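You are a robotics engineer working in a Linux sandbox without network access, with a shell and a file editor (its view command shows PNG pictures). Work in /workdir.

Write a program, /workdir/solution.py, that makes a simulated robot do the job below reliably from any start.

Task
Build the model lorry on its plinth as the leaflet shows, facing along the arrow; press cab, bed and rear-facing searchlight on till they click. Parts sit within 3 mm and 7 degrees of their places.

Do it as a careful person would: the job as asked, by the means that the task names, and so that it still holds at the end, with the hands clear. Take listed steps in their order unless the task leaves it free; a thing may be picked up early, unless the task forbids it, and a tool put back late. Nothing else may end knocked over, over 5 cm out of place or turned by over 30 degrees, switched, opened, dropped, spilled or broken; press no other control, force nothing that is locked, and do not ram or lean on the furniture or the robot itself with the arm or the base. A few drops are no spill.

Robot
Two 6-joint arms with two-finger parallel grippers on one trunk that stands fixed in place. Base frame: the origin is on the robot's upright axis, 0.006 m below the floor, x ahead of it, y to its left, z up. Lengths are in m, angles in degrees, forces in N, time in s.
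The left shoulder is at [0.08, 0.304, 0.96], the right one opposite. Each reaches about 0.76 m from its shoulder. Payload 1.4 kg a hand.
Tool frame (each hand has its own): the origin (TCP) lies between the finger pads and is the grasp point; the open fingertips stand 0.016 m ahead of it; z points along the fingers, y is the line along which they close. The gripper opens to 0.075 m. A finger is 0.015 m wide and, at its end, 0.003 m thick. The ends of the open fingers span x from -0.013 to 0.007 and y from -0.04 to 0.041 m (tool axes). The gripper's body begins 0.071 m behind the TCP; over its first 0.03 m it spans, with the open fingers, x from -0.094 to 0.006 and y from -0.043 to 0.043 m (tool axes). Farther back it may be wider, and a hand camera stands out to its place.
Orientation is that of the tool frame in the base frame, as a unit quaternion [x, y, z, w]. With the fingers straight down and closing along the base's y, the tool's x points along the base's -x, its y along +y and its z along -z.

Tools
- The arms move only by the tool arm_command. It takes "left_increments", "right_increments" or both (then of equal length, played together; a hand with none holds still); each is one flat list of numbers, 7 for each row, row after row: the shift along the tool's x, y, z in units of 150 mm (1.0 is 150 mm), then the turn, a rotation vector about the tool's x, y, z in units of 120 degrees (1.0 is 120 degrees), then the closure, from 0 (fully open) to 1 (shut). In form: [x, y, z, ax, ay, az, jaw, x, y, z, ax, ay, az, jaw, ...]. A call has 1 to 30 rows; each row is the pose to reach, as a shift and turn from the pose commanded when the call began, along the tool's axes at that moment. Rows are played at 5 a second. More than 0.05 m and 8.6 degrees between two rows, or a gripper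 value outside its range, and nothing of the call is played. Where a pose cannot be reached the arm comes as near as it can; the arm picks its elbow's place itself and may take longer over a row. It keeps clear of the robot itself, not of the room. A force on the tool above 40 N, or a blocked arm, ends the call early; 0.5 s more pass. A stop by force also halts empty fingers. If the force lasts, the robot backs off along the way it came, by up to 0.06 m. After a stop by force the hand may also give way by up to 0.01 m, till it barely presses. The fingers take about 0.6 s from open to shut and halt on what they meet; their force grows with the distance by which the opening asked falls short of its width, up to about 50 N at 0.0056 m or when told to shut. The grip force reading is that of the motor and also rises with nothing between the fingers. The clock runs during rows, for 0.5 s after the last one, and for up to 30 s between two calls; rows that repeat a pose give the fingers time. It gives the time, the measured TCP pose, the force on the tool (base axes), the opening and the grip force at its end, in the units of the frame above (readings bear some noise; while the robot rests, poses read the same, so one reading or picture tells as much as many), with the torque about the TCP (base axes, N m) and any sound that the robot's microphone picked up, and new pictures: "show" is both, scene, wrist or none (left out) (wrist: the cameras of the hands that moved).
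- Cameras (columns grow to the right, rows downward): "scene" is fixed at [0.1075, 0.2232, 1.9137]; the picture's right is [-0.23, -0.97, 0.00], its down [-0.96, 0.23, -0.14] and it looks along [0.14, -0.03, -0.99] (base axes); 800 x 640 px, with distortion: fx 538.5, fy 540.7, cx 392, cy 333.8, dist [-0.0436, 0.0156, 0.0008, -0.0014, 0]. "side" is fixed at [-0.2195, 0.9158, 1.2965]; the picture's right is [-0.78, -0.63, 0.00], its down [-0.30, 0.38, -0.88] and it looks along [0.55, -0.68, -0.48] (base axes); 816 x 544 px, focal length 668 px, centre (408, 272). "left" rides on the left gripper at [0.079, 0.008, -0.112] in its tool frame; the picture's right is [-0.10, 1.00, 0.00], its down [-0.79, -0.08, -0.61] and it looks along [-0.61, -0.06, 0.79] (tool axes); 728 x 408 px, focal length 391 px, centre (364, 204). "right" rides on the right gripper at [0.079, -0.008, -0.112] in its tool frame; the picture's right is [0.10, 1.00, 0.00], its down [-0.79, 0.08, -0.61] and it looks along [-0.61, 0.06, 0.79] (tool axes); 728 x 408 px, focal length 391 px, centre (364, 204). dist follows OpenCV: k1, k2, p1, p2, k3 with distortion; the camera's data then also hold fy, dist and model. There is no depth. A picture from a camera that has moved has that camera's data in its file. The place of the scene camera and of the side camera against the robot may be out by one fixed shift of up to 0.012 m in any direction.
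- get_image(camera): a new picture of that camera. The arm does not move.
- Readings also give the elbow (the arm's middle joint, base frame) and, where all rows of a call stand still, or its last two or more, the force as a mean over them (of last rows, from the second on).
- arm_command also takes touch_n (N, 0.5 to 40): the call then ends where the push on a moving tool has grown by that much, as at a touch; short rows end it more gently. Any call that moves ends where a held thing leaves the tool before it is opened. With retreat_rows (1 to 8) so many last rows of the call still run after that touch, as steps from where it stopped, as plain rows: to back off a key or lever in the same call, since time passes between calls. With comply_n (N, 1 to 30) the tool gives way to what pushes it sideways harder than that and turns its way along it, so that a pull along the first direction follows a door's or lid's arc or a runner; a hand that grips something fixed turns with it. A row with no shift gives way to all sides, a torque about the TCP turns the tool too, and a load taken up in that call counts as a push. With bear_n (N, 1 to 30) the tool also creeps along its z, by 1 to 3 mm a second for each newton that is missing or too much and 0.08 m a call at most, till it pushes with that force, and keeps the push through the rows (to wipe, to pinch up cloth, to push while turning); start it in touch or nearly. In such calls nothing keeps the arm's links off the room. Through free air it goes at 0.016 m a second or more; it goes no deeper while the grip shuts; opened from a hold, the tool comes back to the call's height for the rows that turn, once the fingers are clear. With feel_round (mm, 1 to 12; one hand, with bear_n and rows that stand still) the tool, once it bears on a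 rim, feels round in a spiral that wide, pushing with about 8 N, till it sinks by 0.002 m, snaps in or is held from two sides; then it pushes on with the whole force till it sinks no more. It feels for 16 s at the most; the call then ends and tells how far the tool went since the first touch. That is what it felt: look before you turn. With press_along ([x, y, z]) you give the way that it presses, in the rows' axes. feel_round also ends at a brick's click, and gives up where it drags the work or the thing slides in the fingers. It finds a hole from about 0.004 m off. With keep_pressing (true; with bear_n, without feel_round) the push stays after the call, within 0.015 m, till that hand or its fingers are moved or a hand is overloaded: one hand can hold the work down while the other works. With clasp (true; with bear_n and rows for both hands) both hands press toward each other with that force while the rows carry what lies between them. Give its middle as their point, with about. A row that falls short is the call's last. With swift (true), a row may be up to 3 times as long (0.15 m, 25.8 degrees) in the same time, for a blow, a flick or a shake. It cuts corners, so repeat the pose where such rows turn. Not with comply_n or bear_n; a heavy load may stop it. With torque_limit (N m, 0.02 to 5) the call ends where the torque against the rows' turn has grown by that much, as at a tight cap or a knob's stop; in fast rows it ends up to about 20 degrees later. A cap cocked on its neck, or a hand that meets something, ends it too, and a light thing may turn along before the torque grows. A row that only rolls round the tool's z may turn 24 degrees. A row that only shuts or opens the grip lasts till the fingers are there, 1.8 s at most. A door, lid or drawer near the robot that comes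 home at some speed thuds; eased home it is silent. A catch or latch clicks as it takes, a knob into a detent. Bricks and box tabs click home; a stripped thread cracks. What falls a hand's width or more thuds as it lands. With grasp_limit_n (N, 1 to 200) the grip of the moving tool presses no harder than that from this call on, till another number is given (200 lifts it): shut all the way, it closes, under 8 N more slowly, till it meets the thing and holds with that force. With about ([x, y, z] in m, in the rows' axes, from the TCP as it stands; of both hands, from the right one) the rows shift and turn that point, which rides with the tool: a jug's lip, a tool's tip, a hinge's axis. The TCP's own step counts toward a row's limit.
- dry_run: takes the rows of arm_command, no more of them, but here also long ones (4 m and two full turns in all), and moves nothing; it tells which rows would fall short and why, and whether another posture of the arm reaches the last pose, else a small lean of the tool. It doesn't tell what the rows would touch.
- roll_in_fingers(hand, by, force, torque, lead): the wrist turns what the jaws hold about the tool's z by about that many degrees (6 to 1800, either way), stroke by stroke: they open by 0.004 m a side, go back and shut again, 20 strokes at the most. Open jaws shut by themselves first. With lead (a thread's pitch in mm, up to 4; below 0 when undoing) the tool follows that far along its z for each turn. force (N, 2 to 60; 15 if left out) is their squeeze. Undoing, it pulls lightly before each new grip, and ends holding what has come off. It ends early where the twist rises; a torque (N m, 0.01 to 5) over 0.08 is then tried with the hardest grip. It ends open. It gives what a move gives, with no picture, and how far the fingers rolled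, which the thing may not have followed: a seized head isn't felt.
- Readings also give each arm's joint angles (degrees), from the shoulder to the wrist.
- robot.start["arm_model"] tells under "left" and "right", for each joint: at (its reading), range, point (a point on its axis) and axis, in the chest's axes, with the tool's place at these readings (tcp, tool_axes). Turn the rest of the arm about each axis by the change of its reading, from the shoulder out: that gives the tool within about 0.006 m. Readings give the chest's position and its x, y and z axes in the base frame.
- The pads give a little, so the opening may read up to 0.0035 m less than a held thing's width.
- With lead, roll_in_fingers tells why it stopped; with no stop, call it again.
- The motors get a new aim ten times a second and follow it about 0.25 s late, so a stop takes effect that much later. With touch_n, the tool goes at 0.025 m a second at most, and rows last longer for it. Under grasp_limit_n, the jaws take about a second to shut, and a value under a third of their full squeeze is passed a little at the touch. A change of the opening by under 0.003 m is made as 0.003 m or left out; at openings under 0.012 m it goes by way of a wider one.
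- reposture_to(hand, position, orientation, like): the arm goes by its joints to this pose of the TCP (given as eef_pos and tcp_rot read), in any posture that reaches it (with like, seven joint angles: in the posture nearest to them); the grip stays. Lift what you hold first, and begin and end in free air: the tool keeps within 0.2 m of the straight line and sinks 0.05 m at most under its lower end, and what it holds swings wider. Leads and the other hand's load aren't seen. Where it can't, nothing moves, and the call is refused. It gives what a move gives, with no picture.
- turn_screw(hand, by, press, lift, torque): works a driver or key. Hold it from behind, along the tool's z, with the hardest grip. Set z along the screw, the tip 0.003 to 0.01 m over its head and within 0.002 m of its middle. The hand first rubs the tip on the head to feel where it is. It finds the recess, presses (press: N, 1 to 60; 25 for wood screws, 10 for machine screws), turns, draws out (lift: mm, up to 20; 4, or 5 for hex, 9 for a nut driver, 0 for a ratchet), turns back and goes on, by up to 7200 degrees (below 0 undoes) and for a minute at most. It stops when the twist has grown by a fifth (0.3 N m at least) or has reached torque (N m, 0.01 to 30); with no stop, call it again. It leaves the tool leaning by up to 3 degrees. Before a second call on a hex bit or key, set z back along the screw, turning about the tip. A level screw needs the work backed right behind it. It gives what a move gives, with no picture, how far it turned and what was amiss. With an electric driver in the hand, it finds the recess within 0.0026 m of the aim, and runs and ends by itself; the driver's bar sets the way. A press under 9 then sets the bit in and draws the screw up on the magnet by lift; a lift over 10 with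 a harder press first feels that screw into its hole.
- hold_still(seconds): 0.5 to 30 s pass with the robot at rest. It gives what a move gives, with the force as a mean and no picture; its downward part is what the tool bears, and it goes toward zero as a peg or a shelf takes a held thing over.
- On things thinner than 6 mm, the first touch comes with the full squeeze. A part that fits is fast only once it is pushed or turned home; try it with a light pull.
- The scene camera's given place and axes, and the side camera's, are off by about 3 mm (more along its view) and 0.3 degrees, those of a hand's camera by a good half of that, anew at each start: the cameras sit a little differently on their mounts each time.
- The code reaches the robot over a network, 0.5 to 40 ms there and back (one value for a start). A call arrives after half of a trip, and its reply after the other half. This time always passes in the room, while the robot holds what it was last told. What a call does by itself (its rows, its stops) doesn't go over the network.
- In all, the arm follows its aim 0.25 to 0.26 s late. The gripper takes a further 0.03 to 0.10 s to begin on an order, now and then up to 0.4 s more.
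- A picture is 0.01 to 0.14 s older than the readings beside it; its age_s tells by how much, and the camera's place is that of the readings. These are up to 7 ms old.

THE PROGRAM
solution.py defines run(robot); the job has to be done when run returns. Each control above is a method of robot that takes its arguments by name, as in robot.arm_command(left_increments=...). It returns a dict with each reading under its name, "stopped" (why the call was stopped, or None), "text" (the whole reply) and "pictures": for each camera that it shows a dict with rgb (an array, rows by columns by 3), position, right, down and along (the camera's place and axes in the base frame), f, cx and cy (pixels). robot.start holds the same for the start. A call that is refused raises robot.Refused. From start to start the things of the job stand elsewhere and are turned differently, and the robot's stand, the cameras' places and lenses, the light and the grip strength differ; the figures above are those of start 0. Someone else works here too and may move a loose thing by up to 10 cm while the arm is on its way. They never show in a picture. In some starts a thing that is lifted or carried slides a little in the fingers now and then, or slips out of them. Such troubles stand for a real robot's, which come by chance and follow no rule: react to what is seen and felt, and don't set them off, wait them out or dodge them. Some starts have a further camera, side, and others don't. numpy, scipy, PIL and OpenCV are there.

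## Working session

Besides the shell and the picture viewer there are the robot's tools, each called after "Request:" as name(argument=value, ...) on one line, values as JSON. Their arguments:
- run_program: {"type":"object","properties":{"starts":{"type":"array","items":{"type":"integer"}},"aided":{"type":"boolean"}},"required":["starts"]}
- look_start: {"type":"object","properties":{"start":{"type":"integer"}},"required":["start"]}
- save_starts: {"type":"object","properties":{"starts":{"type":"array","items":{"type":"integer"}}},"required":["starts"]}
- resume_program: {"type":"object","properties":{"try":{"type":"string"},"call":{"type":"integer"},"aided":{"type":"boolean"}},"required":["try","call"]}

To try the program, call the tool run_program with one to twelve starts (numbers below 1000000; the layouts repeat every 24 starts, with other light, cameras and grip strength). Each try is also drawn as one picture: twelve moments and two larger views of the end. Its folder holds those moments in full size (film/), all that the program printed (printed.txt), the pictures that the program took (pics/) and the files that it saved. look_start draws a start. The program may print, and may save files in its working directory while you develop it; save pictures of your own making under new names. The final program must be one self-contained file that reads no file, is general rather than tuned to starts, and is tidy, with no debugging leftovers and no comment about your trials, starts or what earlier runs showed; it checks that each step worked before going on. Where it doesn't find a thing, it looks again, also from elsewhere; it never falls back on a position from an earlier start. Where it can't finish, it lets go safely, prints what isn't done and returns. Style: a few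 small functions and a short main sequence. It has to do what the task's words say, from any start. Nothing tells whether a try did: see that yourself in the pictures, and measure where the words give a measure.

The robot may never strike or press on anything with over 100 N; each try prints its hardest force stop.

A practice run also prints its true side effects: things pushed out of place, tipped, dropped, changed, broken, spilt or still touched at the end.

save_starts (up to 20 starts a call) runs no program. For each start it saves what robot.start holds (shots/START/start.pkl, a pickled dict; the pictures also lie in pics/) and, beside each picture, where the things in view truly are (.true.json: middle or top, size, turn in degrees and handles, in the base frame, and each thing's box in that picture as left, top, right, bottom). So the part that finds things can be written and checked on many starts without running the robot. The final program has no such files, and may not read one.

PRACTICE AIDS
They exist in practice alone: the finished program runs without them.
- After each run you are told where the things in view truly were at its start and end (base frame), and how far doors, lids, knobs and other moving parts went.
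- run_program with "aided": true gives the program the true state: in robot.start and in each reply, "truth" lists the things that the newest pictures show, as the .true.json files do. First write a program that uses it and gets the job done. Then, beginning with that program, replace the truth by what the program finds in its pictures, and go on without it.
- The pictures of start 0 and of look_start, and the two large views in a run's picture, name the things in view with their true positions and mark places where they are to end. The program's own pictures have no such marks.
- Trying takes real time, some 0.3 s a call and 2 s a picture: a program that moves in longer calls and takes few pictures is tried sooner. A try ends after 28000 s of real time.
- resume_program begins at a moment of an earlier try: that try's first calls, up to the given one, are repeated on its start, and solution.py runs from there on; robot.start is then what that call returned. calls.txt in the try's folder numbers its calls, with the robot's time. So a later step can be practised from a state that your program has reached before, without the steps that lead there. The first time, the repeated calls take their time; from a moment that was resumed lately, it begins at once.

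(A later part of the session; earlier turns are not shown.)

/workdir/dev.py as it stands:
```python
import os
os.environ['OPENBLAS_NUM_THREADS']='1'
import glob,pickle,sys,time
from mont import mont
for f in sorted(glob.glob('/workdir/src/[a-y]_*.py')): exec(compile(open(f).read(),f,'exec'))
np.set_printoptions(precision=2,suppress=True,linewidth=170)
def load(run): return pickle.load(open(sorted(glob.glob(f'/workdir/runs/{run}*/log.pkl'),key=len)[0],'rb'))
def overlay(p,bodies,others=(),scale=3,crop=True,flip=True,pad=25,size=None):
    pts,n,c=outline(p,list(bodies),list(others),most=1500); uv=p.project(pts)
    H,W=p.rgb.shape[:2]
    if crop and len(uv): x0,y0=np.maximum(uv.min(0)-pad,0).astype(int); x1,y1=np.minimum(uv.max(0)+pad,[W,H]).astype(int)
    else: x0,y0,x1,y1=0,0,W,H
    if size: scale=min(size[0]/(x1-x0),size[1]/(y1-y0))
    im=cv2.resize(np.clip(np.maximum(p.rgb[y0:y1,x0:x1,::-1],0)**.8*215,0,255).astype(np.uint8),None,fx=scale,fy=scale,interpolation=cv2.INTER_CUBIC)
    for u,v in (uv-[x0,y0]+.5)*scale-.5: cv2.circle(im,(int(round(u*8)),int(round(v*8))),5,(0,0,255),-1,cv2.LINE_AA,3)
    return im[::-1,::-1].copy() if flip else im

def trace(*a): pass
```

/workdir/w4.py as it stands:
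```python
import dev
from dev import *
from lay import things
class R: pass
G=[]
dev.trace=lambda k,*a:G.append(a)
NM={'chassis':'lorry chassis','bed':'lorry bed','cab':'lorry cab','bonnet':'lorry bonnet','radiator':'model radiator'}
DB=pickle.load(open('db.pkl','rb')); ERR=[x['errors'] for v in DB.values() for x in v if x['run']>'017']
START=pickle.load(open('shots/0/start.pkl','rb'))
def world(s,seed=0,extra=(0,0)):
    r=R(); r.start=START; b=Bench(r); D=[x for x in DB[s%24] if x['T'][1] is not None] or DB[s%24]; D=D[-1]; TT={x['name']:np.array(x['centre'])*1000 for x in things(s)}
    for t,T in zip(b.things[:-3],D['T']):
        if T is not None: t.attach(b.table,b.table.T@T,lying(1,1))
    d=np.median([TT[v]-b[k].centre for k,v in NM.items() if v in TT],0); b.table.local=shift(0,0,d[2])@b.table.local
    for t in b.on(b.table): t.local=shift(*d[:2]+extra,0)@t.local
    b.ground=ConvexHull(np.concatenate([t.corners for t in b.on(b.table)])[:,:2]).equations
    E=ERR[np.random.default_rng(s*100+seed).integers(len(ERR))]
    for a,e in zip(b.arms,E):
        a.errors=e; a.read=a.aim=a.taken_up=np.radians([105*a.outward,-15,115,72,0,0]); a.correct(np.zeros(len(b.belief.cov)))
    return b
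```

```bash
cd /workdir && cat why.py rp.py lg.py exp_drop.py; ls; ls runs* 2>/dev/null | tail -20
```

```text
from w4 import *
lean=lambda T:np.degrees(np.arccos(-T[2,2].clip(-1,1)))
def why(b,arm,tool,gap,t):
    links=link_poses(arm.base,joints_for(arm.base,tool[None]))
    pieces=hand_pieces(links[-1],gap)+[(p,links[k],10) for k,p in LIMB_SKINS.items()]
    out=[]
    for i,p in enumerate(pieces):
        out.append((least_gaps([p],[],b.table.T[2,3],15)[0],i,'table'))
        for o in b.things:
            if o.parent and o is not t: out.append((least_gaps([p],[(o.shape,o.T)],-np.inf,15)[0],i,o.name))
    return ' '.join('%.1f:%d:%s'%o for o in sorted(out)[:3])
def rep(s,name,seed=0,n=8,b=None):
    b=b or world(s,seed); t=b[name] if isinstance(name,str) else name; print(s,t.name,t.centre.round(),t.T[:3,:3].round(2).tolist())
    rows=[]
    for arm in b.arms:
      for g in grips_of(t.kind):
        for w in t.kind.twins:
            tool=(t.T@w@g.tool)[None]; c=grip_strain(arm,tool)[0]
            if np.isfinite(c):
                r,back,gp=min((clearance(b,arm,joints_for(arm.base,tool@shift(0,0,-back)),gp,[t,*b.arms],15)[0],back,gp) for back,gp in ((0,g.width),(0,g.opening),(25,g.opening)))
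                rows.append((r,c,arm.side[0],g.width,lean(tool[0]),back,gp,g.tool[:3,3].round(),arm,tool[0]@shift(0,0,-back)))
    for r in sorted(rows,key=lambda r:-r[0])[:n]: print('   %.1f %.1f %s %s %.0f %s %s %s'%r[:8],why(b,r[8],r[9],r[6],t))
from dev import *
import dev,json
class R: pass
def rdir(run): r,s=run.split('_'); return f'/workdir/runs/{int(r):03d}_start{s}'
def snaps(run): return [int(f[-8:-4]) for f in sorted(glob.glob(rdir(run)+'/ov/*.pkl'))]
def replay(run,call):
    d=rdir(run); S=snaps(run); call=max(c for c in S if c<=call); name,st=pickle.load(open(f'{d}/ov/{call:04d}.pkl','rb'))
    r=R(); r.start=pickle.load(open('/workdir/shots/0/start.pkl','rb')); b=Bench(r); F=b.belief.frames
    for f,(p,l) in zip(F,st['frames']): f.parent=None if p is None else F[p]; f.local=l
    b.belief.cov=st['cov']; b.ground=st['ground']
    for a,x in zip(b.arms,st['arms']): a.__dict__.update(x)
    P=sorted([f for f in glob.glob(d+'/pics/*.png') if int(f.split('/')[-1].split('_')[0])>0],key=lambda f:int(f.split('/')[-1].split('_')[0]))
    f=P[S.index(call)]; assert name in f,(name,f); data=json.load(open(f[:-3]+'json')); data['rgb']=cv2.imread(f)[...,::-1]
    arm={'left':b.arms[0],'right':b.arms[1]}.get(name)
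    return b,Picture(data,arm.camera if arm else b.overhead),arm
import sys,re
# lg.py run from to [all]
run=sys.argv[1]; a=int(sys.argv[2]) if len(sys.argv)>2 else 0; b=int(sys.argv[3]) if len(sys.argv)>3 else 99999; full=len(sys.argv)>4
r,s=run.split('_'); n=0
for l in open(f'/workdir/runs/{int(r):03d}_start{s}/log.txt'):
    m=re.match(r' *(\d+) +(\d+) (.*)',l)
    if not m: 
        if b==99999 and (not l.startswith(' ') or 'File' in l): print(l.rstrip()[:160])
        continue
    if not a<=int(m[1])<=b: continue
    t=re.sub(r'\s+',' ',m[3]).replace('[ ','[').replace(' ]',']').replace('. ',' ').replace('.]',']').strip()
    if t.startswith('settle') and not full: n+=1; continue
    if t.startswith('see') and not full:
        v=re.search(r'([01]\.\d\d) \d+ \[(.*)\]',t); x=[abs(float(k)) for k in v[2].split()]
        if float(v[1])>=.5 and max(x)<3: continue
    if t.startswith('find') and not full and float(re.search(r'(-?\d\.\d\d)|$',t)[1] or 0)>.35: continue
    if 'bottle' in t or t.startswith('!! stops so'): continue
    print(m[1],('(s%d) '%(n-1) if n>1 else '')+t[:200]); n=0
import random as _random
class DROP: names=None; armed=None; rnd=None
_insert=insert
def insert(bench,arm,seat,end):
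    if DROP.names is None:
        DROP.rnd=_random.Random(int(bench.overhead.local[0,3]*10)); T=bench.things
        DROP.names=DROP.rnd.sample([t for t in T[3:-4] if t is not bench.block],3)+DROP.rnd.sample(T[-4:],2)
        _w('WILL DROP',[t.name for t in DROP.names])
    if seat.part in DROP.names: DROP.names.remove(seat.part); DROP.armed=arm
    return _insert(bench,arm,seat,end)
_play=Arm.play
def _p(self,aims):
    if DROP.armed is not self: return _play(self,aims)
    DROP.armed=None
    n=len(aims); k=int(n*DROP.rnd.uniform(.15,.8))
    if n<12: return _play(self,aims)
    k=max(k,5); _play(self,aims[:k-3]); rows=[self.aim,*aims[k-3:k+2]]
    tools = link_poses(self.base, np.array(rows))[-1]
    steps = [np.r_[T[:3, 3] / 150, np.degrees(rotvec(T)) / 120, self.jaw if i<2 else max(0,1-(self.gap+12)/75)] for i,T in enumerate(inv(tools[0]) @ tools[1:])]
    reply=self.robot.arm_command(**{self.side+'_increments':np.ravel(steps).tolist()}); self.aim=self.reading(reply) if reply['stopped'] else rows[-1]; self.note(reply)
    _w('DROPPED at row',k,'of',n)
    self.jaw=0.5; self.open_to(75); self.open_to(0)
    raise Trouble('the held thing left the tool')
Arm.play=_p
all4.sh
an1.py
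an10.py
an11.py
an12.py
an13.py
an14.py
an2.py
an3.py
an4.py
an5.py
an6.py
an7.py
an8.py
an9.py
avg.py
ba.py
ba2.py
base0.py
bm.py
bm1.pkl
bm2.pkl
build.py
cal0.py
cal1.py
cal2.py
cal3.py
cal4.py
cal5.py
cal6.py
cal7.py
crop.py
db.pkl
dev.py
dims.json
dims2.json
ed.py
ex1.py
ex2.py
ex3.py
ex4.py
ex5.py
ex6.py
exp_drop.py
fing.py
fp.py
held.py
hv.py
ins.py
jd.py
k0.py
k1.py
lay.py
lf.py
lf2.py
lg.py
lv.py
mkbench.py
mkdb.py
mont.py
newfit.py
o1
o2
obs1.pkl
obs2.pkl
obs_14_0.pkl
obs_14_1.pkl
obs_14_14.pkl
obs_14_19.pkl
obs_14_2.pkl
obs_14_5.pkl
obs_14_8.pkl
obs_14_9.pkl
off.py
ortho.py
ov.py
pics
plot.py
pm.py
pm2.py
rp.py
runs
shots
show.py
sm.py
solution.py
src
src_013
src_014
src_015
src_018
src_019
src_030
stand.py
stand2.py
start0
sync.py
t1.py
t10.py
t11.py
t12.py
t13.py
t14.py
t15.py
t16.py
t17.py
t18.py
t19.py
t2.py
t20.py
t21.py
t22.py
t23.py
t3.py
t4.py
t4b.py
t4c.py
t5.py
t6.py
t7.py
t8.py
t9.py
tracer.py
v
variants.txt
views.py
vw.py
w4.py
why.py
x1.py
x2.py
x3.py
zv.py
023_start49
029_start45
030_start1010
030_start1018
030_start1046
030_start133
030_start27
030_start45
030_start50
030_start51
030_start52
030_start7
031_start53
031_start54
031_start56
031_start57
031_start58
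031_start60
031_start61
031_start62
```

```bash
cd /workdir && cat src/b_parts.py; cat tracer.py
```

```text
# ---------------------------------------------------------------- the things

TABLE = np.array([0.92, 0.92, 0.92])
GREEN, WOOD, BLACK, IRON = (0.42, 0.56, 0.35), (1.08, 0.9, 0.68), (0.24, 0.24, 0.24), (0.33, 0.33, 0.32)
FELT, BROWN, OAK, GREY = (0.76, 0.72, 0.65), (0.6, 0.4, 0.33), (0.82, 0.6, 0.4), (0.68, 0.72, 0.72)
WHITE, CREAM, BRASS, GLASS = (1.2, 1.2, 1.2), (1.15, 1.13, 0.98), (0.9, 0.7, 0.35), (0.95, 1.08, 1.2)
RED, BLUE, SHADE = (0.9, 0.3, 0.28), (0.33, 0.52, 1.0), (0.15, 0.25, 0.12)
AXLES = (78, -38, -86)
PLINTH_TOP = 12.5
WIDEST = 75.0
HALF_TURN = (SAME, turn(Z, 180))
SLOTS = [shift(0, y, 22) for y in (-36, 0, 36)]
LEAFLET_INK = """12232222222232122320 11111211122111221012 10021101221002110012 25675133711787103711
                 14311244423645214565 11112221122211134443 21113210131101221123 11411117111342111511
                 11466236543762153421 22464355555554255531 21132311131133111111 12541113112799268772
                 26651136415975269782 46672355521211111111"""


class Kind:
    """A shape, the ways it can lie or lean on something, the poses that look the same, and the ways to grip it."""

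    def __init__(self, name, solids, ups=(Z,), twins=(SAME,), grips=()):
        self.name, self.shape, self.twins = name, Shape(solids), np.array(twins)
        self.rests = [self.resting(np.array(up) / norm(up)) for up in ups]
        self.tilts = [self.resting((turn(Z, 137.5 * k) @ turn(X, np.degrees(np.arccos(1 - (k + 0.5) / 40))))[:3, 2]) for k in range(80)]
        self.grips = grips

    def resting(self, up):
        axis = np.cross(up, Z) if abs(up[2]) < 1 else X
        T = turn(axis / norm(axis), np.degrees(np.arccos(up[2])))
        x, y, _ = apply(T, self.shape.hull.centre)
        return shift(-x, -y, -apply(T, self.shape.hull.points)[:, 2].min()) @ T


class Grip:
    def __init__(self, tool, width, cost):
        self.tool, self.width, self.cost, self.opening = tool, width, cost, min(width + 13, WIDEST)


def pinches(point, axis, width, depth, cost=0.0, leans=np.arange(-180, 180, 7.5)):
    """Grips that close along the axis, with the fingertips `depth` beyond the point."""
    inward = X if axis[2] else -Z
    square = pose(np.c_[np.cross(axis, inward), axis, inward])
    return [Grip(shift(*point) @ turn(axis, lean) @ square @ side @ shift(1, 0, depth - 16), width, cost)
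            for lean in leans for side in HALF_TURN]


def plinth():
    solids = [rounded(both(139.7), both(67.7), (-PLINTH_TOP, -0.2), 3.9, BROWN), box(both(134), both(62), (-0.2, 0), FELT),
              box((-5, 24.8), both(4.1, 44), (0, 0.1), WHITE), prism([(24.8, 33.8), (24.8, 54.2), (45.2, 44)], (0, 0.1), WHITE)]
    for x, s in itertools.product(AXLES, (1, -1)):
        solids += [box(both(16.7, x), (s * 50.1, s * 53.9), (0, 3.1), WOOD)]
        solids += [box((x + k * 12.9, x + k * 16.7), (s * 35.1, s * 50.1), (0, 3.1), WOOD) for k in (1, -1)]
    return Kind("plinth", solids)


def axle():
    solids = [lathe([(5.9, -27), (5.9, 27)], BLACK, turn(X, 90))]
    for T in (turn(X, 90), turn(X, -90)):
        solids += [lathe([(9.4, 27), (9.4, 35.2)], BLACK, T), lathe([(18.5, 35.2), (21, 37.7), (21, 46.4), (18.5, 49)], BLACK, T)]
    twins = [side @ turn(Y, a) for side in HALF_TURN for a in range(0, 360, 10)]
    grips = pinches((0, 0, 0), X, 12, 12, leans=range(-50, 51, 10)) + pinches((0, 0, 0), X, 12, 4.5, 4, range(-40, 41, 20))
    return Kind("axle", solids, (Z, Y), twins, grips[::2])


def chassis():
    solids = [rounded((-111.8, 118.4), both(25.05), (-13.6, 0), 1.65, IRON), box((118.4, 124), both(39.8), (-11.6, -5.3), IRON)]
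    solids += [tenon(both(long, x), both(wide), (0, 8.1), 1.45, WOOD)
               for x, long, wide in ((-58, 30.1, 8.05), (28.3, 8.05, 14.05), (75.9, 12.05, 7.05), (107.4, 2.55, 11.05))]
    wing = [(12.3, -8.1), (48.4, -8), (61.3, 3.9), (78.45, 9), (96.7, 4.8), (106.3, -6.1)]
    for s in (1, -1):
        solids += [Solid([(x, s * y, z - d) for x, z in ends for y in (25, 50) for d in (0, 1.75)], GREEN)
                   for ends in zip(wing, wing[1:])]
        solids += [box((x + k * 6.9, x + k * 13.1), (s * 15.2, s * 25.2), (-25, -13.6), BLACK) for x in AXLES for k in (1, -1)]
    grips = pinches((-2, 0, -6.3), Y, 50, 7) + pinches((3, 0, -5.5), Y, 50, 4, 1) + pinches((28.35, 0, 4), X, 16, 1.5, 5)
    return Kind("chassis", solids, (Z, -Z), grips=grips)


def bonnet():
    solids = [rounded(both(23.5), both(19.95), (0, 35.7), 5.2, GREEN), box(both(22), both(0.8), (35.7, 36.1), IRON),
              box(both(12.2), both(7.2), (-0.1, 0), SHADE)]
    solids += [box(both(0.8, 5 * k), (s * 19.95, s * 20.15), (11.4, 25.6), BLACK) for k in range(-3, 4) for s in (1, -1)]
    grips = pinches((0, 0, 23), Y, 40, 7) + pinches((0, 0, 23), X, 47, 7) + pinches((0, 0, 17.9), Z, 36, 8, 1)
    grips += pinches((0, 0, 27), Y, 40, 3, 2, range(-52, 53, 4)) + pinches((0, 0, 27), X, 47, 3, 2, range(-52, 53, 4))
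    return Kind("bonnet", solids, (Z, X, Y, -Z), HALF_TURN, grips)


def radiator():
    solids = [rounded(both(7.1), both(21.1), (0, 40.3), 3.3, GREEN), lathe([(2.6, 40.3), (2.6, 42.8)], BRASS, facets=12),
              box((7.1, 7.4), both(15), (5.3, 33.8), (0.5, 0.5, 0.5))]
    for T in (shift(0, y, 25.8) @ turn(Y, 90) for y in both(26)):
        solids += [lathe([(5.1, 1.3), (5.1, 9.8)], BLACK, T, 12), lathe([(4.9, 9.8), (4.9, 10.3)], CREAM, T, 12)]
    grips = pinches((-1, 0, 35.5), Y, 42.2, 3.5) + pinches((5, 0, 25.8), Y, 62.2, 9, 1) + pinches((0, 0, 26), X, 14.8, 8)
    grips += pinches((-4, 0, 31), Y, 42.2, 1.5, 2) + pinches((5.5, 0, 25.8), Y, 62.2, 4, 2.5)
    grips += [grip for y in both(27.2) for grip in pinches((5.6, y, 22), X, 9, 0, 9)]
    return Kind("radiator", solids, (Z, X, (-1, 0, 0.15), -Z), grips=grips)


def cab():
    solids = [rounded(both(23), both(29), (0, 62.2), 3.1, GREEN), rounded((-24.1, 27), both(29.5), (61.2, 66), 2.2, IRON),
              box(both(8.2), both(14.2), (-0.1, 0), SHADE)]
    for s in (1, -1):
        solids += [box((-10.2, 16.7), (s * 29, s * 29.2), (37.9, 57.3), GLASS), box((23, 23.2), (s * 1.5, s * 24.2), (40, 57), GLASS)]
        solids += [prism([(0, 10.5), (-2.9, 0), (2.9, 0)], both(0.2), RED, shift(3, s * 29, 20) @ turn(X, 90) @ turn(Z, a))
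                   for a in range(0, 360, 72)]
    grips = pinches((0, 0, 36), Y, 59, 10) + pinches((-8, 0, 44), Y, 59, 7, 1) + pinches((1.5, 0, 56), X, 51.2, 8, 2)
    grips += pinches((-13, 0, 33), Z, 66.2, 7, 3)
    return Kind("cab", solids, ((-1, 0, 0.07), Z, X, Y, -Y, -Z), grips=grips)


def bed():
    solids = [box(both(59.5), both(47.15), (11.5, 16.1), WOOD), box((54.1, 59.6), both(46.95), (16.1, 50), GREEN),
              box(both(52.5), both(23.3), (0, 11.5), BLACK), box(both(11.85, 23.65), both(11.85), (16.1, 32), GREEN),
              tenon(both(5, 23.65), both(5), (32, 40.4), 1.4, WOOD), lathe([(4, 16.1), (4, 32.5), (2.8, 34.5)], WOOD, shift(-18.55), 12)]
    posts = [(x, y) for x in ((46.05, 54.1), (-48.4, -40.5)) for y in ((34.45, 37.15), (43.4, 47.05))]
    posts += [((-59.5, -48.4), (34.3, 47.05)), ((-59.5, -57.15), (26.5, 34.3)), ((-50.85, -48.4), (26.5, 34.3))]
    solids += [box(x, s * np.array(y), (16.1, 32.15), BLACK) for x, y in posts for s in (1, -1)]
    grips = pinches((23.5, 0, 27), Y, 24, 7) + pinches((23.5, 0, 27), X, 24, 7) + pinches((0, 0, 5), Y, 47, 3, 2)
    grips += [grip for y in both(33) for grip in pinches((56.85, y, 43), X, 5.5, 4, 15)]
    return Kind("bed", solids, (Z, (0.16, 0, -1), -X, Y, -Y), grips=grips)


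def spare():
    solids = [lathe([(20.2, -5), (20.8, -4.4), (20.8, 4.4), (20.2, 5)], BLACK), lathe([(12.1, -5.1), (12.1, 5.1)], GREEN),
              lathe([(6, -6.9), (6, 6.9)], GREEN, facets=12), lathe([(4.6, -7), (4.6, 7)], (0.1, 0.14, 0.08), facets=12)]
    twins = [turn(Z, a) @ turn(X, b) for a in range(0, 360, 12) for b in (0, 180)]
    grips = pinches((0, 0, 0), Y, 42, 3, 0, range(-60, 61, 10)) + pinches((0, 0, 2), Y, 42, 1, 2, range(-60, 61, 4))
    return Kind("spare wheel", solids, (Z, X), twins, grips[::2])


def board(name, length):
    grips = pinches((0, 0, 6), Y, 5, 6, leans=range(-60, 61, 10))[::2] + pinches((length / 2 - 12, 0, 0), Z, 28, 1, 1)
    grips += pinches((length / 2 - 12, 0, 0), Z, 28, -0.7, 2, [s * lean for s in (1, -1) for lean in (66, 74, 106, 114)])
    grips += pinches((0, 0, 9), X, length, 4, 3, range(-60, 61, 10))[::2] if length < WIDEST else []
    half = tenon(both(length / 2), both(2.5), (0, 14), 1.5, GREEN).points
    return Kind(name, [Solid([*half, *-half], GREEN)], (Y, Z), [*HALF_TURN, turn(X, 180), turn(Y, 180)], grips)


def searchlight():
    drum = shift(0, 0, 38.3) @ turn(Y, -50.5)
    solids = [rounded(both(12.05), both(12.05), (0, 12.3), 1.8, GREY), box(both(4.7), both(21), (12.3, 15.5), GREY),
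              lathe([(16.6, -8.7), (16.6, 13.3)], GREY, drum), lathe([(17.15, 12.8), (17.15, 13.8)], BRASS, drum),
              lathe([(15.15, 13.3), (15.15, 13.85)], CREAM, drum), box(both(5.1), both(5.1), (-0.1, 0), IRON)]
    solids += [box(both(4.7), (s * 18, s * 21), (15.5, 43.2), GREY) for s in (1, -1)]
    grips = pinches((0, 0, 29), Y, 42, 10) + pinches((0, 0, 6), X, 24, 4, 2) + pinches((0, 0, 36), Y, 42, 1.5, 5)
    ups = (-1, 0, 0.13), Z, (1, 0, 0.29), (1, 0, -0.82), *[(x, s, 0.15) for x in (0, 1.1) for s in (1, -1)]
    return Kind("searchlight", solids, ups, grips=grips)


def block():
    ribs = [box(both(30), (y + s * 3.45, y + s * 10.8), (8, 17.3), OAK) for y in (-36, 0, 36) for s in (1, -1)]
    grips = pinches((0, 0, 11), X, 60, 6)
    for y in both(45.5):
        grips += pinches((0, y, 8.5), X, 60, 2.5, 1) + pinches((0, y, 8.5), X, 60, 1.5, 8, (-49, -45, -41, 41, 45, 49))
    return Kind("slotted block", [box(both(30), both(50), (0, 8), OAK)] + ribs, grips=grips)


def rocked(degrees, pivot=-8):
    """How a board moves as it leans in a slot."""
    return shift(0, 0, pivot) @ turn(X, degrees) @ shift(0, 0, -pivot)


def bottle():
    return Kind("paint bottle", [lathe([(28, 0), (28, 100), (15, 120)], BLUE), lathe([(28.2, 25), (28.2, 80)], (1, 1.05, 1.2)),
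                                 lathe([(16, 120), (16, 142)], WHITE)])


LEAFLET = Kind("leaflet", [box((0, 300), both(210), (-3, 0), WHITE)], ((0.885, 0, 0.466),))
SIDE_BOARD, TAIL_BOARD = board("side board", 100), board("tail board", 67)


import pickle,os,time,traceback
np.set_printoptions(precision=1,suppress=True,linewidth=200)
class _D: log=None; n=0; b=None; t0=time.time(); calls=0; sim=0; moves=[]
DEG=np.array([1,1,1,57.3,57.3,57.3])
def _w(*a): print('%4d %4d'%(_D.calls,time.time()-_D.t0),*a,file=_D.log,flush=True)
def _ov(p,bodies,others,label):
    pts,n,c=outline(p,list(bodies),list(others),most=400); uv=p.project(pts); H,W=p.rgb.shape[:2]
    if not len(uv): return
    x0,y0=np.maximum(uv.min(0)-25,0).astype(int); x1,y1=np.minimum(uv.max(0)+25,[W,H]).astype(int); s=min(400/(x1-x0),300/(y1-y0))
    im=cv2.resize(np.clip(np.maximum(p.rgb[y0:y1,x0:x1,::-1],0)**.8*215,0,255).astype(np.uint8),None,fx=s,fy=s,interpolation=cv2.INTER_CUBIC)
    for u,v in (uv-[x0,y0]+.5)*s-.5: cv2.circle(im,(int(round(u*8)),int(round(v*8))),3,(0,0,255),-1,cv2.LINE_AA,3)
    im=im[::-1,::-1].copy(); cv2.putText(im,label,(2,14),0,.5,(255,0,0),2); _D.n+=1; cv2.imwrite('ov/%04d_%03d.jpg'%(_D.calls,_D.n),im)
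def state(b):
    F=b.belief.frames
    return dict(cov=b.belief.cov,frames=[(F.index(f.parent) if f.parent else None,f.local) for f in F],ground=b.ground,
      arms=[{k:v for k,v in a.__dict__.items() if isinstance(v,(np.ndarray,float,int,list))} for a in b.arms])
def trace(k,*a):
    if k=='see':
        p,t,f,o=a; _w('  see',getattr(p.frame.parent,'side','scene')[0],t.name,'%.2f'%f.score,int(f.count),between(t.T,f.T)*DEG); _ov(p,[(s,f.T@L) for s,L in o[0]],o[1],'%d %s %.2f'%(_D.calls,t.name,f.score))
    elif k=='find':
        p,t,T,s,g=a; _w('  find',getattr(p.frame.parent,'side','scene')[0],t.name,' '.join('%.2f'%x for x in sorted([x[1] for x in g])[::-1][:3]),T[:3,3],T[2,:3]); _ov(p,[(t.shape,T)],[],'%d F %s %.2f'%(_D.calls,t.name,s))
    elif k=='snap': _D.b=a[0]; pickle.dump((a[1],state(a[0])),open('ov/%04d.pkl'%_D.calls,'wb'))
    elif k=='plan': _w('PLAN',a[0].name,'%.1f'%a[1],[(h[0].side[0],h[1].width,round(np.degrees(np.arccos(np.clip(-(T@h[1].tool)[2,2],-1,1))))) for h,T in a[2]])
    elif k=='note': r=a[0]; _D.moves.append((_D.calls,r.side,r.read,r.aim,np.r_[a[1][r.side+'_wrist_force'],a[1][r.side+'_torque']],r.bias,r.friction,r.gap))
    elif k=='settle': _w('    settle',a[0])
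    elif k=='data': _D.moves.append(a)
    else: _w(k,*[round(float(x),2) if isinstance(x,(float,np.floating)) else x for x in a])
class _R:
    def __init__(s,r): s.r=r; s.start=r.start; s.Refused=r.Refused
    def __getattr__(s,n):
        def f(**k):
            if n=='dry_run':
                r=s.r.dry_run(**k)
                if 'every row' not in r['text']: _w('  !! dry',r['text'][:200])
                return r
            if _D.calls>=2200: raise RuntimeError('call cap')
            _D.calls+=1; r=getattr(s.r,n)(**k); _D.last=r
            if n!='get_image':
                x=[l for l in r['text'].split('\n') if not l.startswith(('time','left_','right_','chest')) and 'joints allow' not in l and 'stops so far' not in l]
                if x: _w('  !!',' / '.join(x)[:300])
            return r
        return f
_run=run
def run(robot):
    os.makedirs('ov',exist_ok=True); _D.log=open('log.txt','w')
    try: _run(_R(robot))
    except Exception: _w(traceback.format_exc()); print(traceback.format_exc().split('\n')[-2])
    _w('END cpu',round(time.process_time())); pickle.dump(_D.moves,open('data.pkl','wb'))
```

```bash
cd /workdir && for s in 60 62 56; do echo == $s; grep -n "DROPPED\|TROUBLE\|PLAN\|stopped" runs/031_start$s/log.txt | awk '{$1="";print}' | cut -c1-150 | uniq | tail -32 | head -24; done
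```

```text
== 60
 732 1315 DROPPED at row 27 of 45
 734 1316 TROUBLE the held thing left the tool
 748 1343 PLAN side board 47.0 [('r', 28, 45), ('l', 5, 46), ('l', 5, 42)]
 913 1639 PLAN side board 5.4 [('r', 5, 0)]
 964 1724 PLAN tail board 6.3 [('r', 5, 0)]
 1799 PLAN searchlight 8.6 [('r', 42, 45)]
 1823 DROPPED at row 33 of 54
 1825 TROUBLE the held thing left the tool
 1859 TROUBLE no way to bring the searchlight to its place
 1882 PLAN searchlight 39.0 [('r', 42, 60), ('r', 42, 8)]
 1925 !! stopped in row 15 (right hand): the force on the tool passed its limit at 41 N (the readings are from after the stop); the commanded pose is 
 1925 TROUBLE the right arm was stopped: stopped in row 15 (right hand): the force on the tool passed its limit at 41 N (the readings are from after t
 1934 TROUBLE no place to put the searchlight down
 1943 TROUBLE no place to put the searchlight down
 1953 TROUBLE no place to put the searchlight down
 1963 TROUBLE no place to put the searchlight down
 1972 TROUBLE no place to put the searchlight down
 1982 TROUBLE no place to put the searchlight down
 1992 TROUBLE no place to put the searchlight down
 2001 TROUBLE no place to put the searchlight down
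 2011 TROUBLE no place to put the searchlight down
 2022 TROUBLE no place to put the searchlight down
 2032 TROUBLE no place to put the searchlight down
 2042 TROUBLE no place to put the searchlight down
== 62
 585 933 TROUBLE the held thing left the tool
 597 959 PLAN bed 32.8 [('l', 47, 68), ('r', 24, 23)]
 646 1043 PLAN bed 9.3 [('r', 24, 67)]
 714 1181 PLAN spare wheel 9.7 [('l', 42, 20)]
 777 1290 PLAN side board 16.0 [('l', 5, 40)]
 834 1390 PLAN side board 9.5 [('r', 5, 30)]
 855 1412 DROPPED at row 8 of 45
 857 1413 TROUBLE the held thing left the tool
 873 1438 PLAN side board 8.6 [('r', 5, 30)]
 933 1545 PLAN tail board 11.1 [('r', 5, 30)]
 951 1567 DROPPED at row 10 of 33
 953 1568 TROUBLE the held thing left the tool
 968 1596 PLAN tail board 36.2 [('r', 28, 35), ('l', 5, 41), ('l', 5, 60)]
 988 1616 !! stopped in row 4 (right hand): the force on the tool passed its limit at 40 N (the readings are from after the stop); the commanded pose 
 988 1616 TROUBLE the right arm was stopped: stopped in row 4 (right hand): the force on the tool passed its limit at 40 N (the readings are from afte
 1648 PLAN tail board 35.9 [('r', 28, 35), ('l', 5, 41), ('l', 5, 60)]
 1670 TROUBLE the fingers do not get round the tail board
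 1698 PLAN tail board 35.5 [('r', 28, 35), ('l', 5, 41), ('l', 5, 60)]
 1722 TROUBLE the fingers do not get round the tail board
 1753 TROUBLE no way to bring the tail board to its place
 1785 PLAN tail board 36.4 [('r', 28, 35), ('l', 5, 41), ('l', 5, 60)]
 1810 TROUBLE the fingers do not get round the tail board
 1846 PLAN tail board 34.5 [('r', 28, 35), ('l', 5, 41), ('l', 5, 60)]
 1874 TROUBLE the fingers do not get round the tail board
== 56
 50 137 PLAN axle 5.0 [('l', 12, 10)]
 105 218 PLAN axle 5.5 [('l', 12, 22)]
 125 245 DROPPED at row 34 of 51
 127 246 TROUBLE the held thing left the tool
 140 269 PLAN axle 13.1 [('r', 12, 20)]
 186 333 PLAN axle 6.1 [('l', 12, 30)]
 239 404 PLAN chassis 4.8 [('l', 50, 15)]
 293 489 PLAN bonnet 4.0 [('l', 47, 7)]
 352 575 PLAN radiator 16.7 [('r', 14.8, 23), ('l', 62.2, 0)]
 368 591 DROPPED at row 20 of 58
 370 593 TROUBLE the held thing left the tool
 386 637 PLAN radiator 10.2 [('l', 62.2, 22)]
 441 724 PLAN cab 10.6 [('r', 59, 45)]
 503 839 PLAN bed 6.3 [('r', 24, 7)]
 519 859 DROPPED at row 36 of 68
 521 860 TROUBLE the held thing left the tool
 533 888 PLAN bed 6.2 [('r', 24, 7)]
 598 1002 PLAN spare wheel 6.4 [('r', 42, 0)]
 657 1125 PLAN side board 9.9 [('r', 5, 10)]
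 673 1145 DROPPED at row 19 of 70
 675 1147 TROUBLE the held thing left the tool
 687 1175 PLAN side board 16.5 [('r', 28, 35), ('l', 5, 41), ('l', 5, 40)]
 771 1325 PLAN side board 5.1 [('r', 5, 0)]
 827 1421 PLAN tail board 11.6 [('r', 5, 0)]
```

```bash
cd /workdir && python3 lg.py 31_62 950 1050 all | cut -c1-170
```

```text
951 DROPPED at row 10 of 33
953 TROUBLE the held thing left the tool
962 see l chassis 0.82 378 [0.6 1.1 -0.4 0.1 -0 0.1]
962 see l bonnet 0.83 205 [-0 0 0.1 0 0 0]
962 see l chassis 0.83 384 [0 0.1 0 0 0 0]
962 see l radiator 0.00 0 [0 0 0 0 0 0]
962 see l bed 0.81 498 [0 -0.2 -0.2 0 0 0]
962 see l spare wheel 0.84 146 [0.1 0.1 -0 -0 0 0]
962 see l bed 0.82 487 [0 -0.2 -0.1 0 0 0]
962 see l side board 0.77 97 [0.1 -0 0.1 0 -0 -0.1]
962 see l bed 0.82 491 [0 -0.1 -0.1 0 0 0]
962 see l side board 0.81 111 [-0.1 0 0 0.1 -0.2 0.1]
965 find s tail board 0.41 0.41 0.12 [526 -74.1 737.8] [-0 1 -0]
968 find r tail board 0.38 0.38 0.36 [529.9 -73.6 737.9] [0 1 -0]
968 see r tail board 0.53 178 [-0.1 -0.2 0.2 -0 -0.1 0]
968 PLAN tail board 36.2 [('r', 28, 35), ('l', 5, 41), ('l', 5, 60)]
972 doubted
972 see r tail board 0.61 192 [-8 2.3 1.8 -1.9 -0.4 -13.6]
972 settle [-1.3 2.1 -0.1 2.5 0.8 6]
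973 settle [2.5 2.1 -0.6 1 0.2 5.6]
974 settle [0.8 3.3 -0.1 0.1 -0.6 4]
975 settle [1.3 1.8 0.7 0.3 -0.3 2.1]
976 settle [-0.1 0.6 -0.1 0.1 -0.5 0.4]
977 doubted
977 see r tail board 0.80 233 [3.5 1.3 6.8 -13.2 5.5 5.6]
978 settle [-8.8 -9.3 1.4 -0.2 0.2 -0.2]
979 settle [-12.6 -13.9 -2.8 0.5 -0.6 0]
980 settle [-9.2 -11.5 -1.6 0.2 0.1 -0.2]
981 settle [-9.8 -12.4 -1.8 0.2 -0.2 0.1]
982 settle [-11.5 -14.6 -2.7 0.5 -0.5 -0]
983 settle [-8.4 -11.7 -1.2 0.1 0.1 0.1]
984 settle [-9.6 -12.8 -1.9 0.3 -0.1 -0]
985 settle [-4.8 -6.3 5.5 -1 0.9 0.2]
986 settle [-9 -11.3 -1.7 -0 -0 -0]
987 settle [-10.3 -12.9 -2.6 0.2 -0.2 -0]
988 !! stopped in row 4 (right hand): the force on the tool passed its limit at 40 N (the readings are from after the stop); the commanded pose is now the measured one
988 TROUBLE the right arm was stopped: stopped in row 4 (right hand): the force on the tool passed its limit at 40 N (the readings are from after the stop); the commanded
999 see l chassis 0.79 402 [-0 -0.3 -0.2 0.1 -0 -0.1]
999 see l bonnet 0.70 258 [-0 -0.1 0 0 0 -0]
999 see l chassis 0.80 405 [-0 -0 -0.1 0 -0 -0]
999 see l radiator 0.93 53 [0.1 0.1 0 -0 0.1 -0.1]
999 see l bed 0.84 423 [-0.1 -0.1 -0.2 0.1 -0 -0.1]
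999 see l spare wheel 0.86 150 [-0.1 0.1 -0.1 -0 0.1 -0]
999 see l bed 0.84 424 [-0 -0.1 -0.1 0 -0 -0.1]
999 see l side board 0.00 0 [0 0 0 0 0 0]
999 see l bed 0.85 426 [-0 -0.1 -0.1 0 -0 -0.1]
999 see l side board 0.77 106 [-0 0 -0 0 -0 0]
1005 find r tail board 0.40 0.40 0.20 [519.7 -71.5 738] [0 1 0]
1005 see r tail board 0.56 176 [-0.1 -0.2 0.2 -0 -0 0]
1005 PLAN tail board 35.9 [('r', 28, 35), ('l', 5, 41), ('l', 5, 60)]
1009 doubted
1009 see r tail board 0.61 196 [-7.2 1.4 2 -1.9 -0.4 -13.2]
1010 settle [0.8 2.4 0.6 -0.2 0.3 0]
1011 settle [0.6 1.8 0.4 -0.2 0.3 -0.1]
1012 settle [0.6 1.8 0.4 -0.2 0.3 -0.1]
1013 settle [0.2 1.5 0.2 -0.2 0.2 -0.1]
1014 settle [0.1 1.2 0.6 -0.1 0.1 -0.1]
1015 doubted
1015 see r tail board 0.60 202 [4.6 -2.6 1.9 -1.5 3.3 9.3]
1016 settle [1.8 4.2 2.9 -0.6 0.5 -0.3]
1017 settle [-0.3 1.9 0.5 -0.3 0.2 -0.2]
1018 settle [0.1 -0.4 0.8 0.3 0.4 -0.1]
1019 doubted
1019 see r tail board 0.68 259 [-0.6 4.1 5.1 -11.9 2.5 -3.2]
1019 settle [-3.5 0 1 0.9 5.2 1.6]
1020 settle [3.5 -15.1 -3.5 0.6 3.8 1.6]
1021 settle [2.8 -11.5 -3.5 -0.4 3 0.5]
1022 settle [2 -10.6 -3.5 -0.4 2.5 0.1]
1023 settle [-7.3 -11.4 -6.6 -0.3 0.8 -0]
1024 settle [1.6 0.6 3.4 -2.2 2 0.6]
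1025 settle [10.4 10 12.4 -3.7 3.2 0.8]
1026 settle [19.1 18.5 23.3 -5.2 4.4 1.2]
1027 settle [27.2 25.3 36.1 -6.7 5.7 1.7]
1028 settle [34.3 30.5 49.1 -8.1 6.8 2]
1029 TROUBLE the fingers do not get round the tail board
1038 see l chassis 0.71 506 [0.4 -0.3 0.5 -0 -0 0.2]
1038 see l bonnet 0.78 364 [-0 -0 -0.1 -0 -0 0]
1038 see l chassis 0.72 510 [-0 0 0.2 0 0 0]
1038 see l radiator 0.64 47 [0.3 0 0.1 0 0.1 -0.1]
1038 see l bed 0.72 522 [0.1 -0.1 -0 0 0 0]
1038 see l spare wheel 0.83 42 [-0.1 0 -0.1 0 -0 -0]
1038 see l bed 0.72 523 [0.1 -0.1 -0 0 0 0]
1038 see l side board 0.49 115 [0.1 0 0.2 0 0 -0]
1038 see l bed 0.72 522 [0.1 -0.1 -0.1 -0 0 0]
1038 see l side board 0.79 147 [-0.1 -0 -0.1 -0.1 -0.1 0.1]
1044 find r tail board 0.40 0.39 0.35 [517.3 -69.6 738] [-0 1 -0]
1044 see r tail board 0.56 168 [-0.1 -0.1 0.1 -0 -0.1 -0]
1044 PLAN tail board 35.5 [('r', 28, 35), ('l', 5, 41), ('l', 5, 60)]
1048 doubted
1048 see r tail board 0.62 189 [-8.5 0.3 2.1 -2.3 -0.7 -14.3]
1049 settle [-0.1 1.7 0.3 -0.2 0.2 -0.1]
1050 settle [-0 1.1 0.2 -0.1 0.2 -0.1]
```

```bash
cd /workdir && cat vw.py; python3 vw.py 31_62 968,972,977,1005,1019,1044 tail
```

```text
from rp import *
# vw.py run call,call,.. name [name..]
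o=[]
for c in sys.argv[2].split(','):
    b,p,arm=replay(sys.argv[1],int(c)); B=[(t.shape,t.T) for n in sys.argv[3:] for t in b.all(n)]
    o.append(overlay(p,B+(hand_bodies(arm.T,arm.gap)[:2] if arm else []),crop=False,scale=1))
cv2.imwrite('/tmp/v.png',mont(o,2))
```

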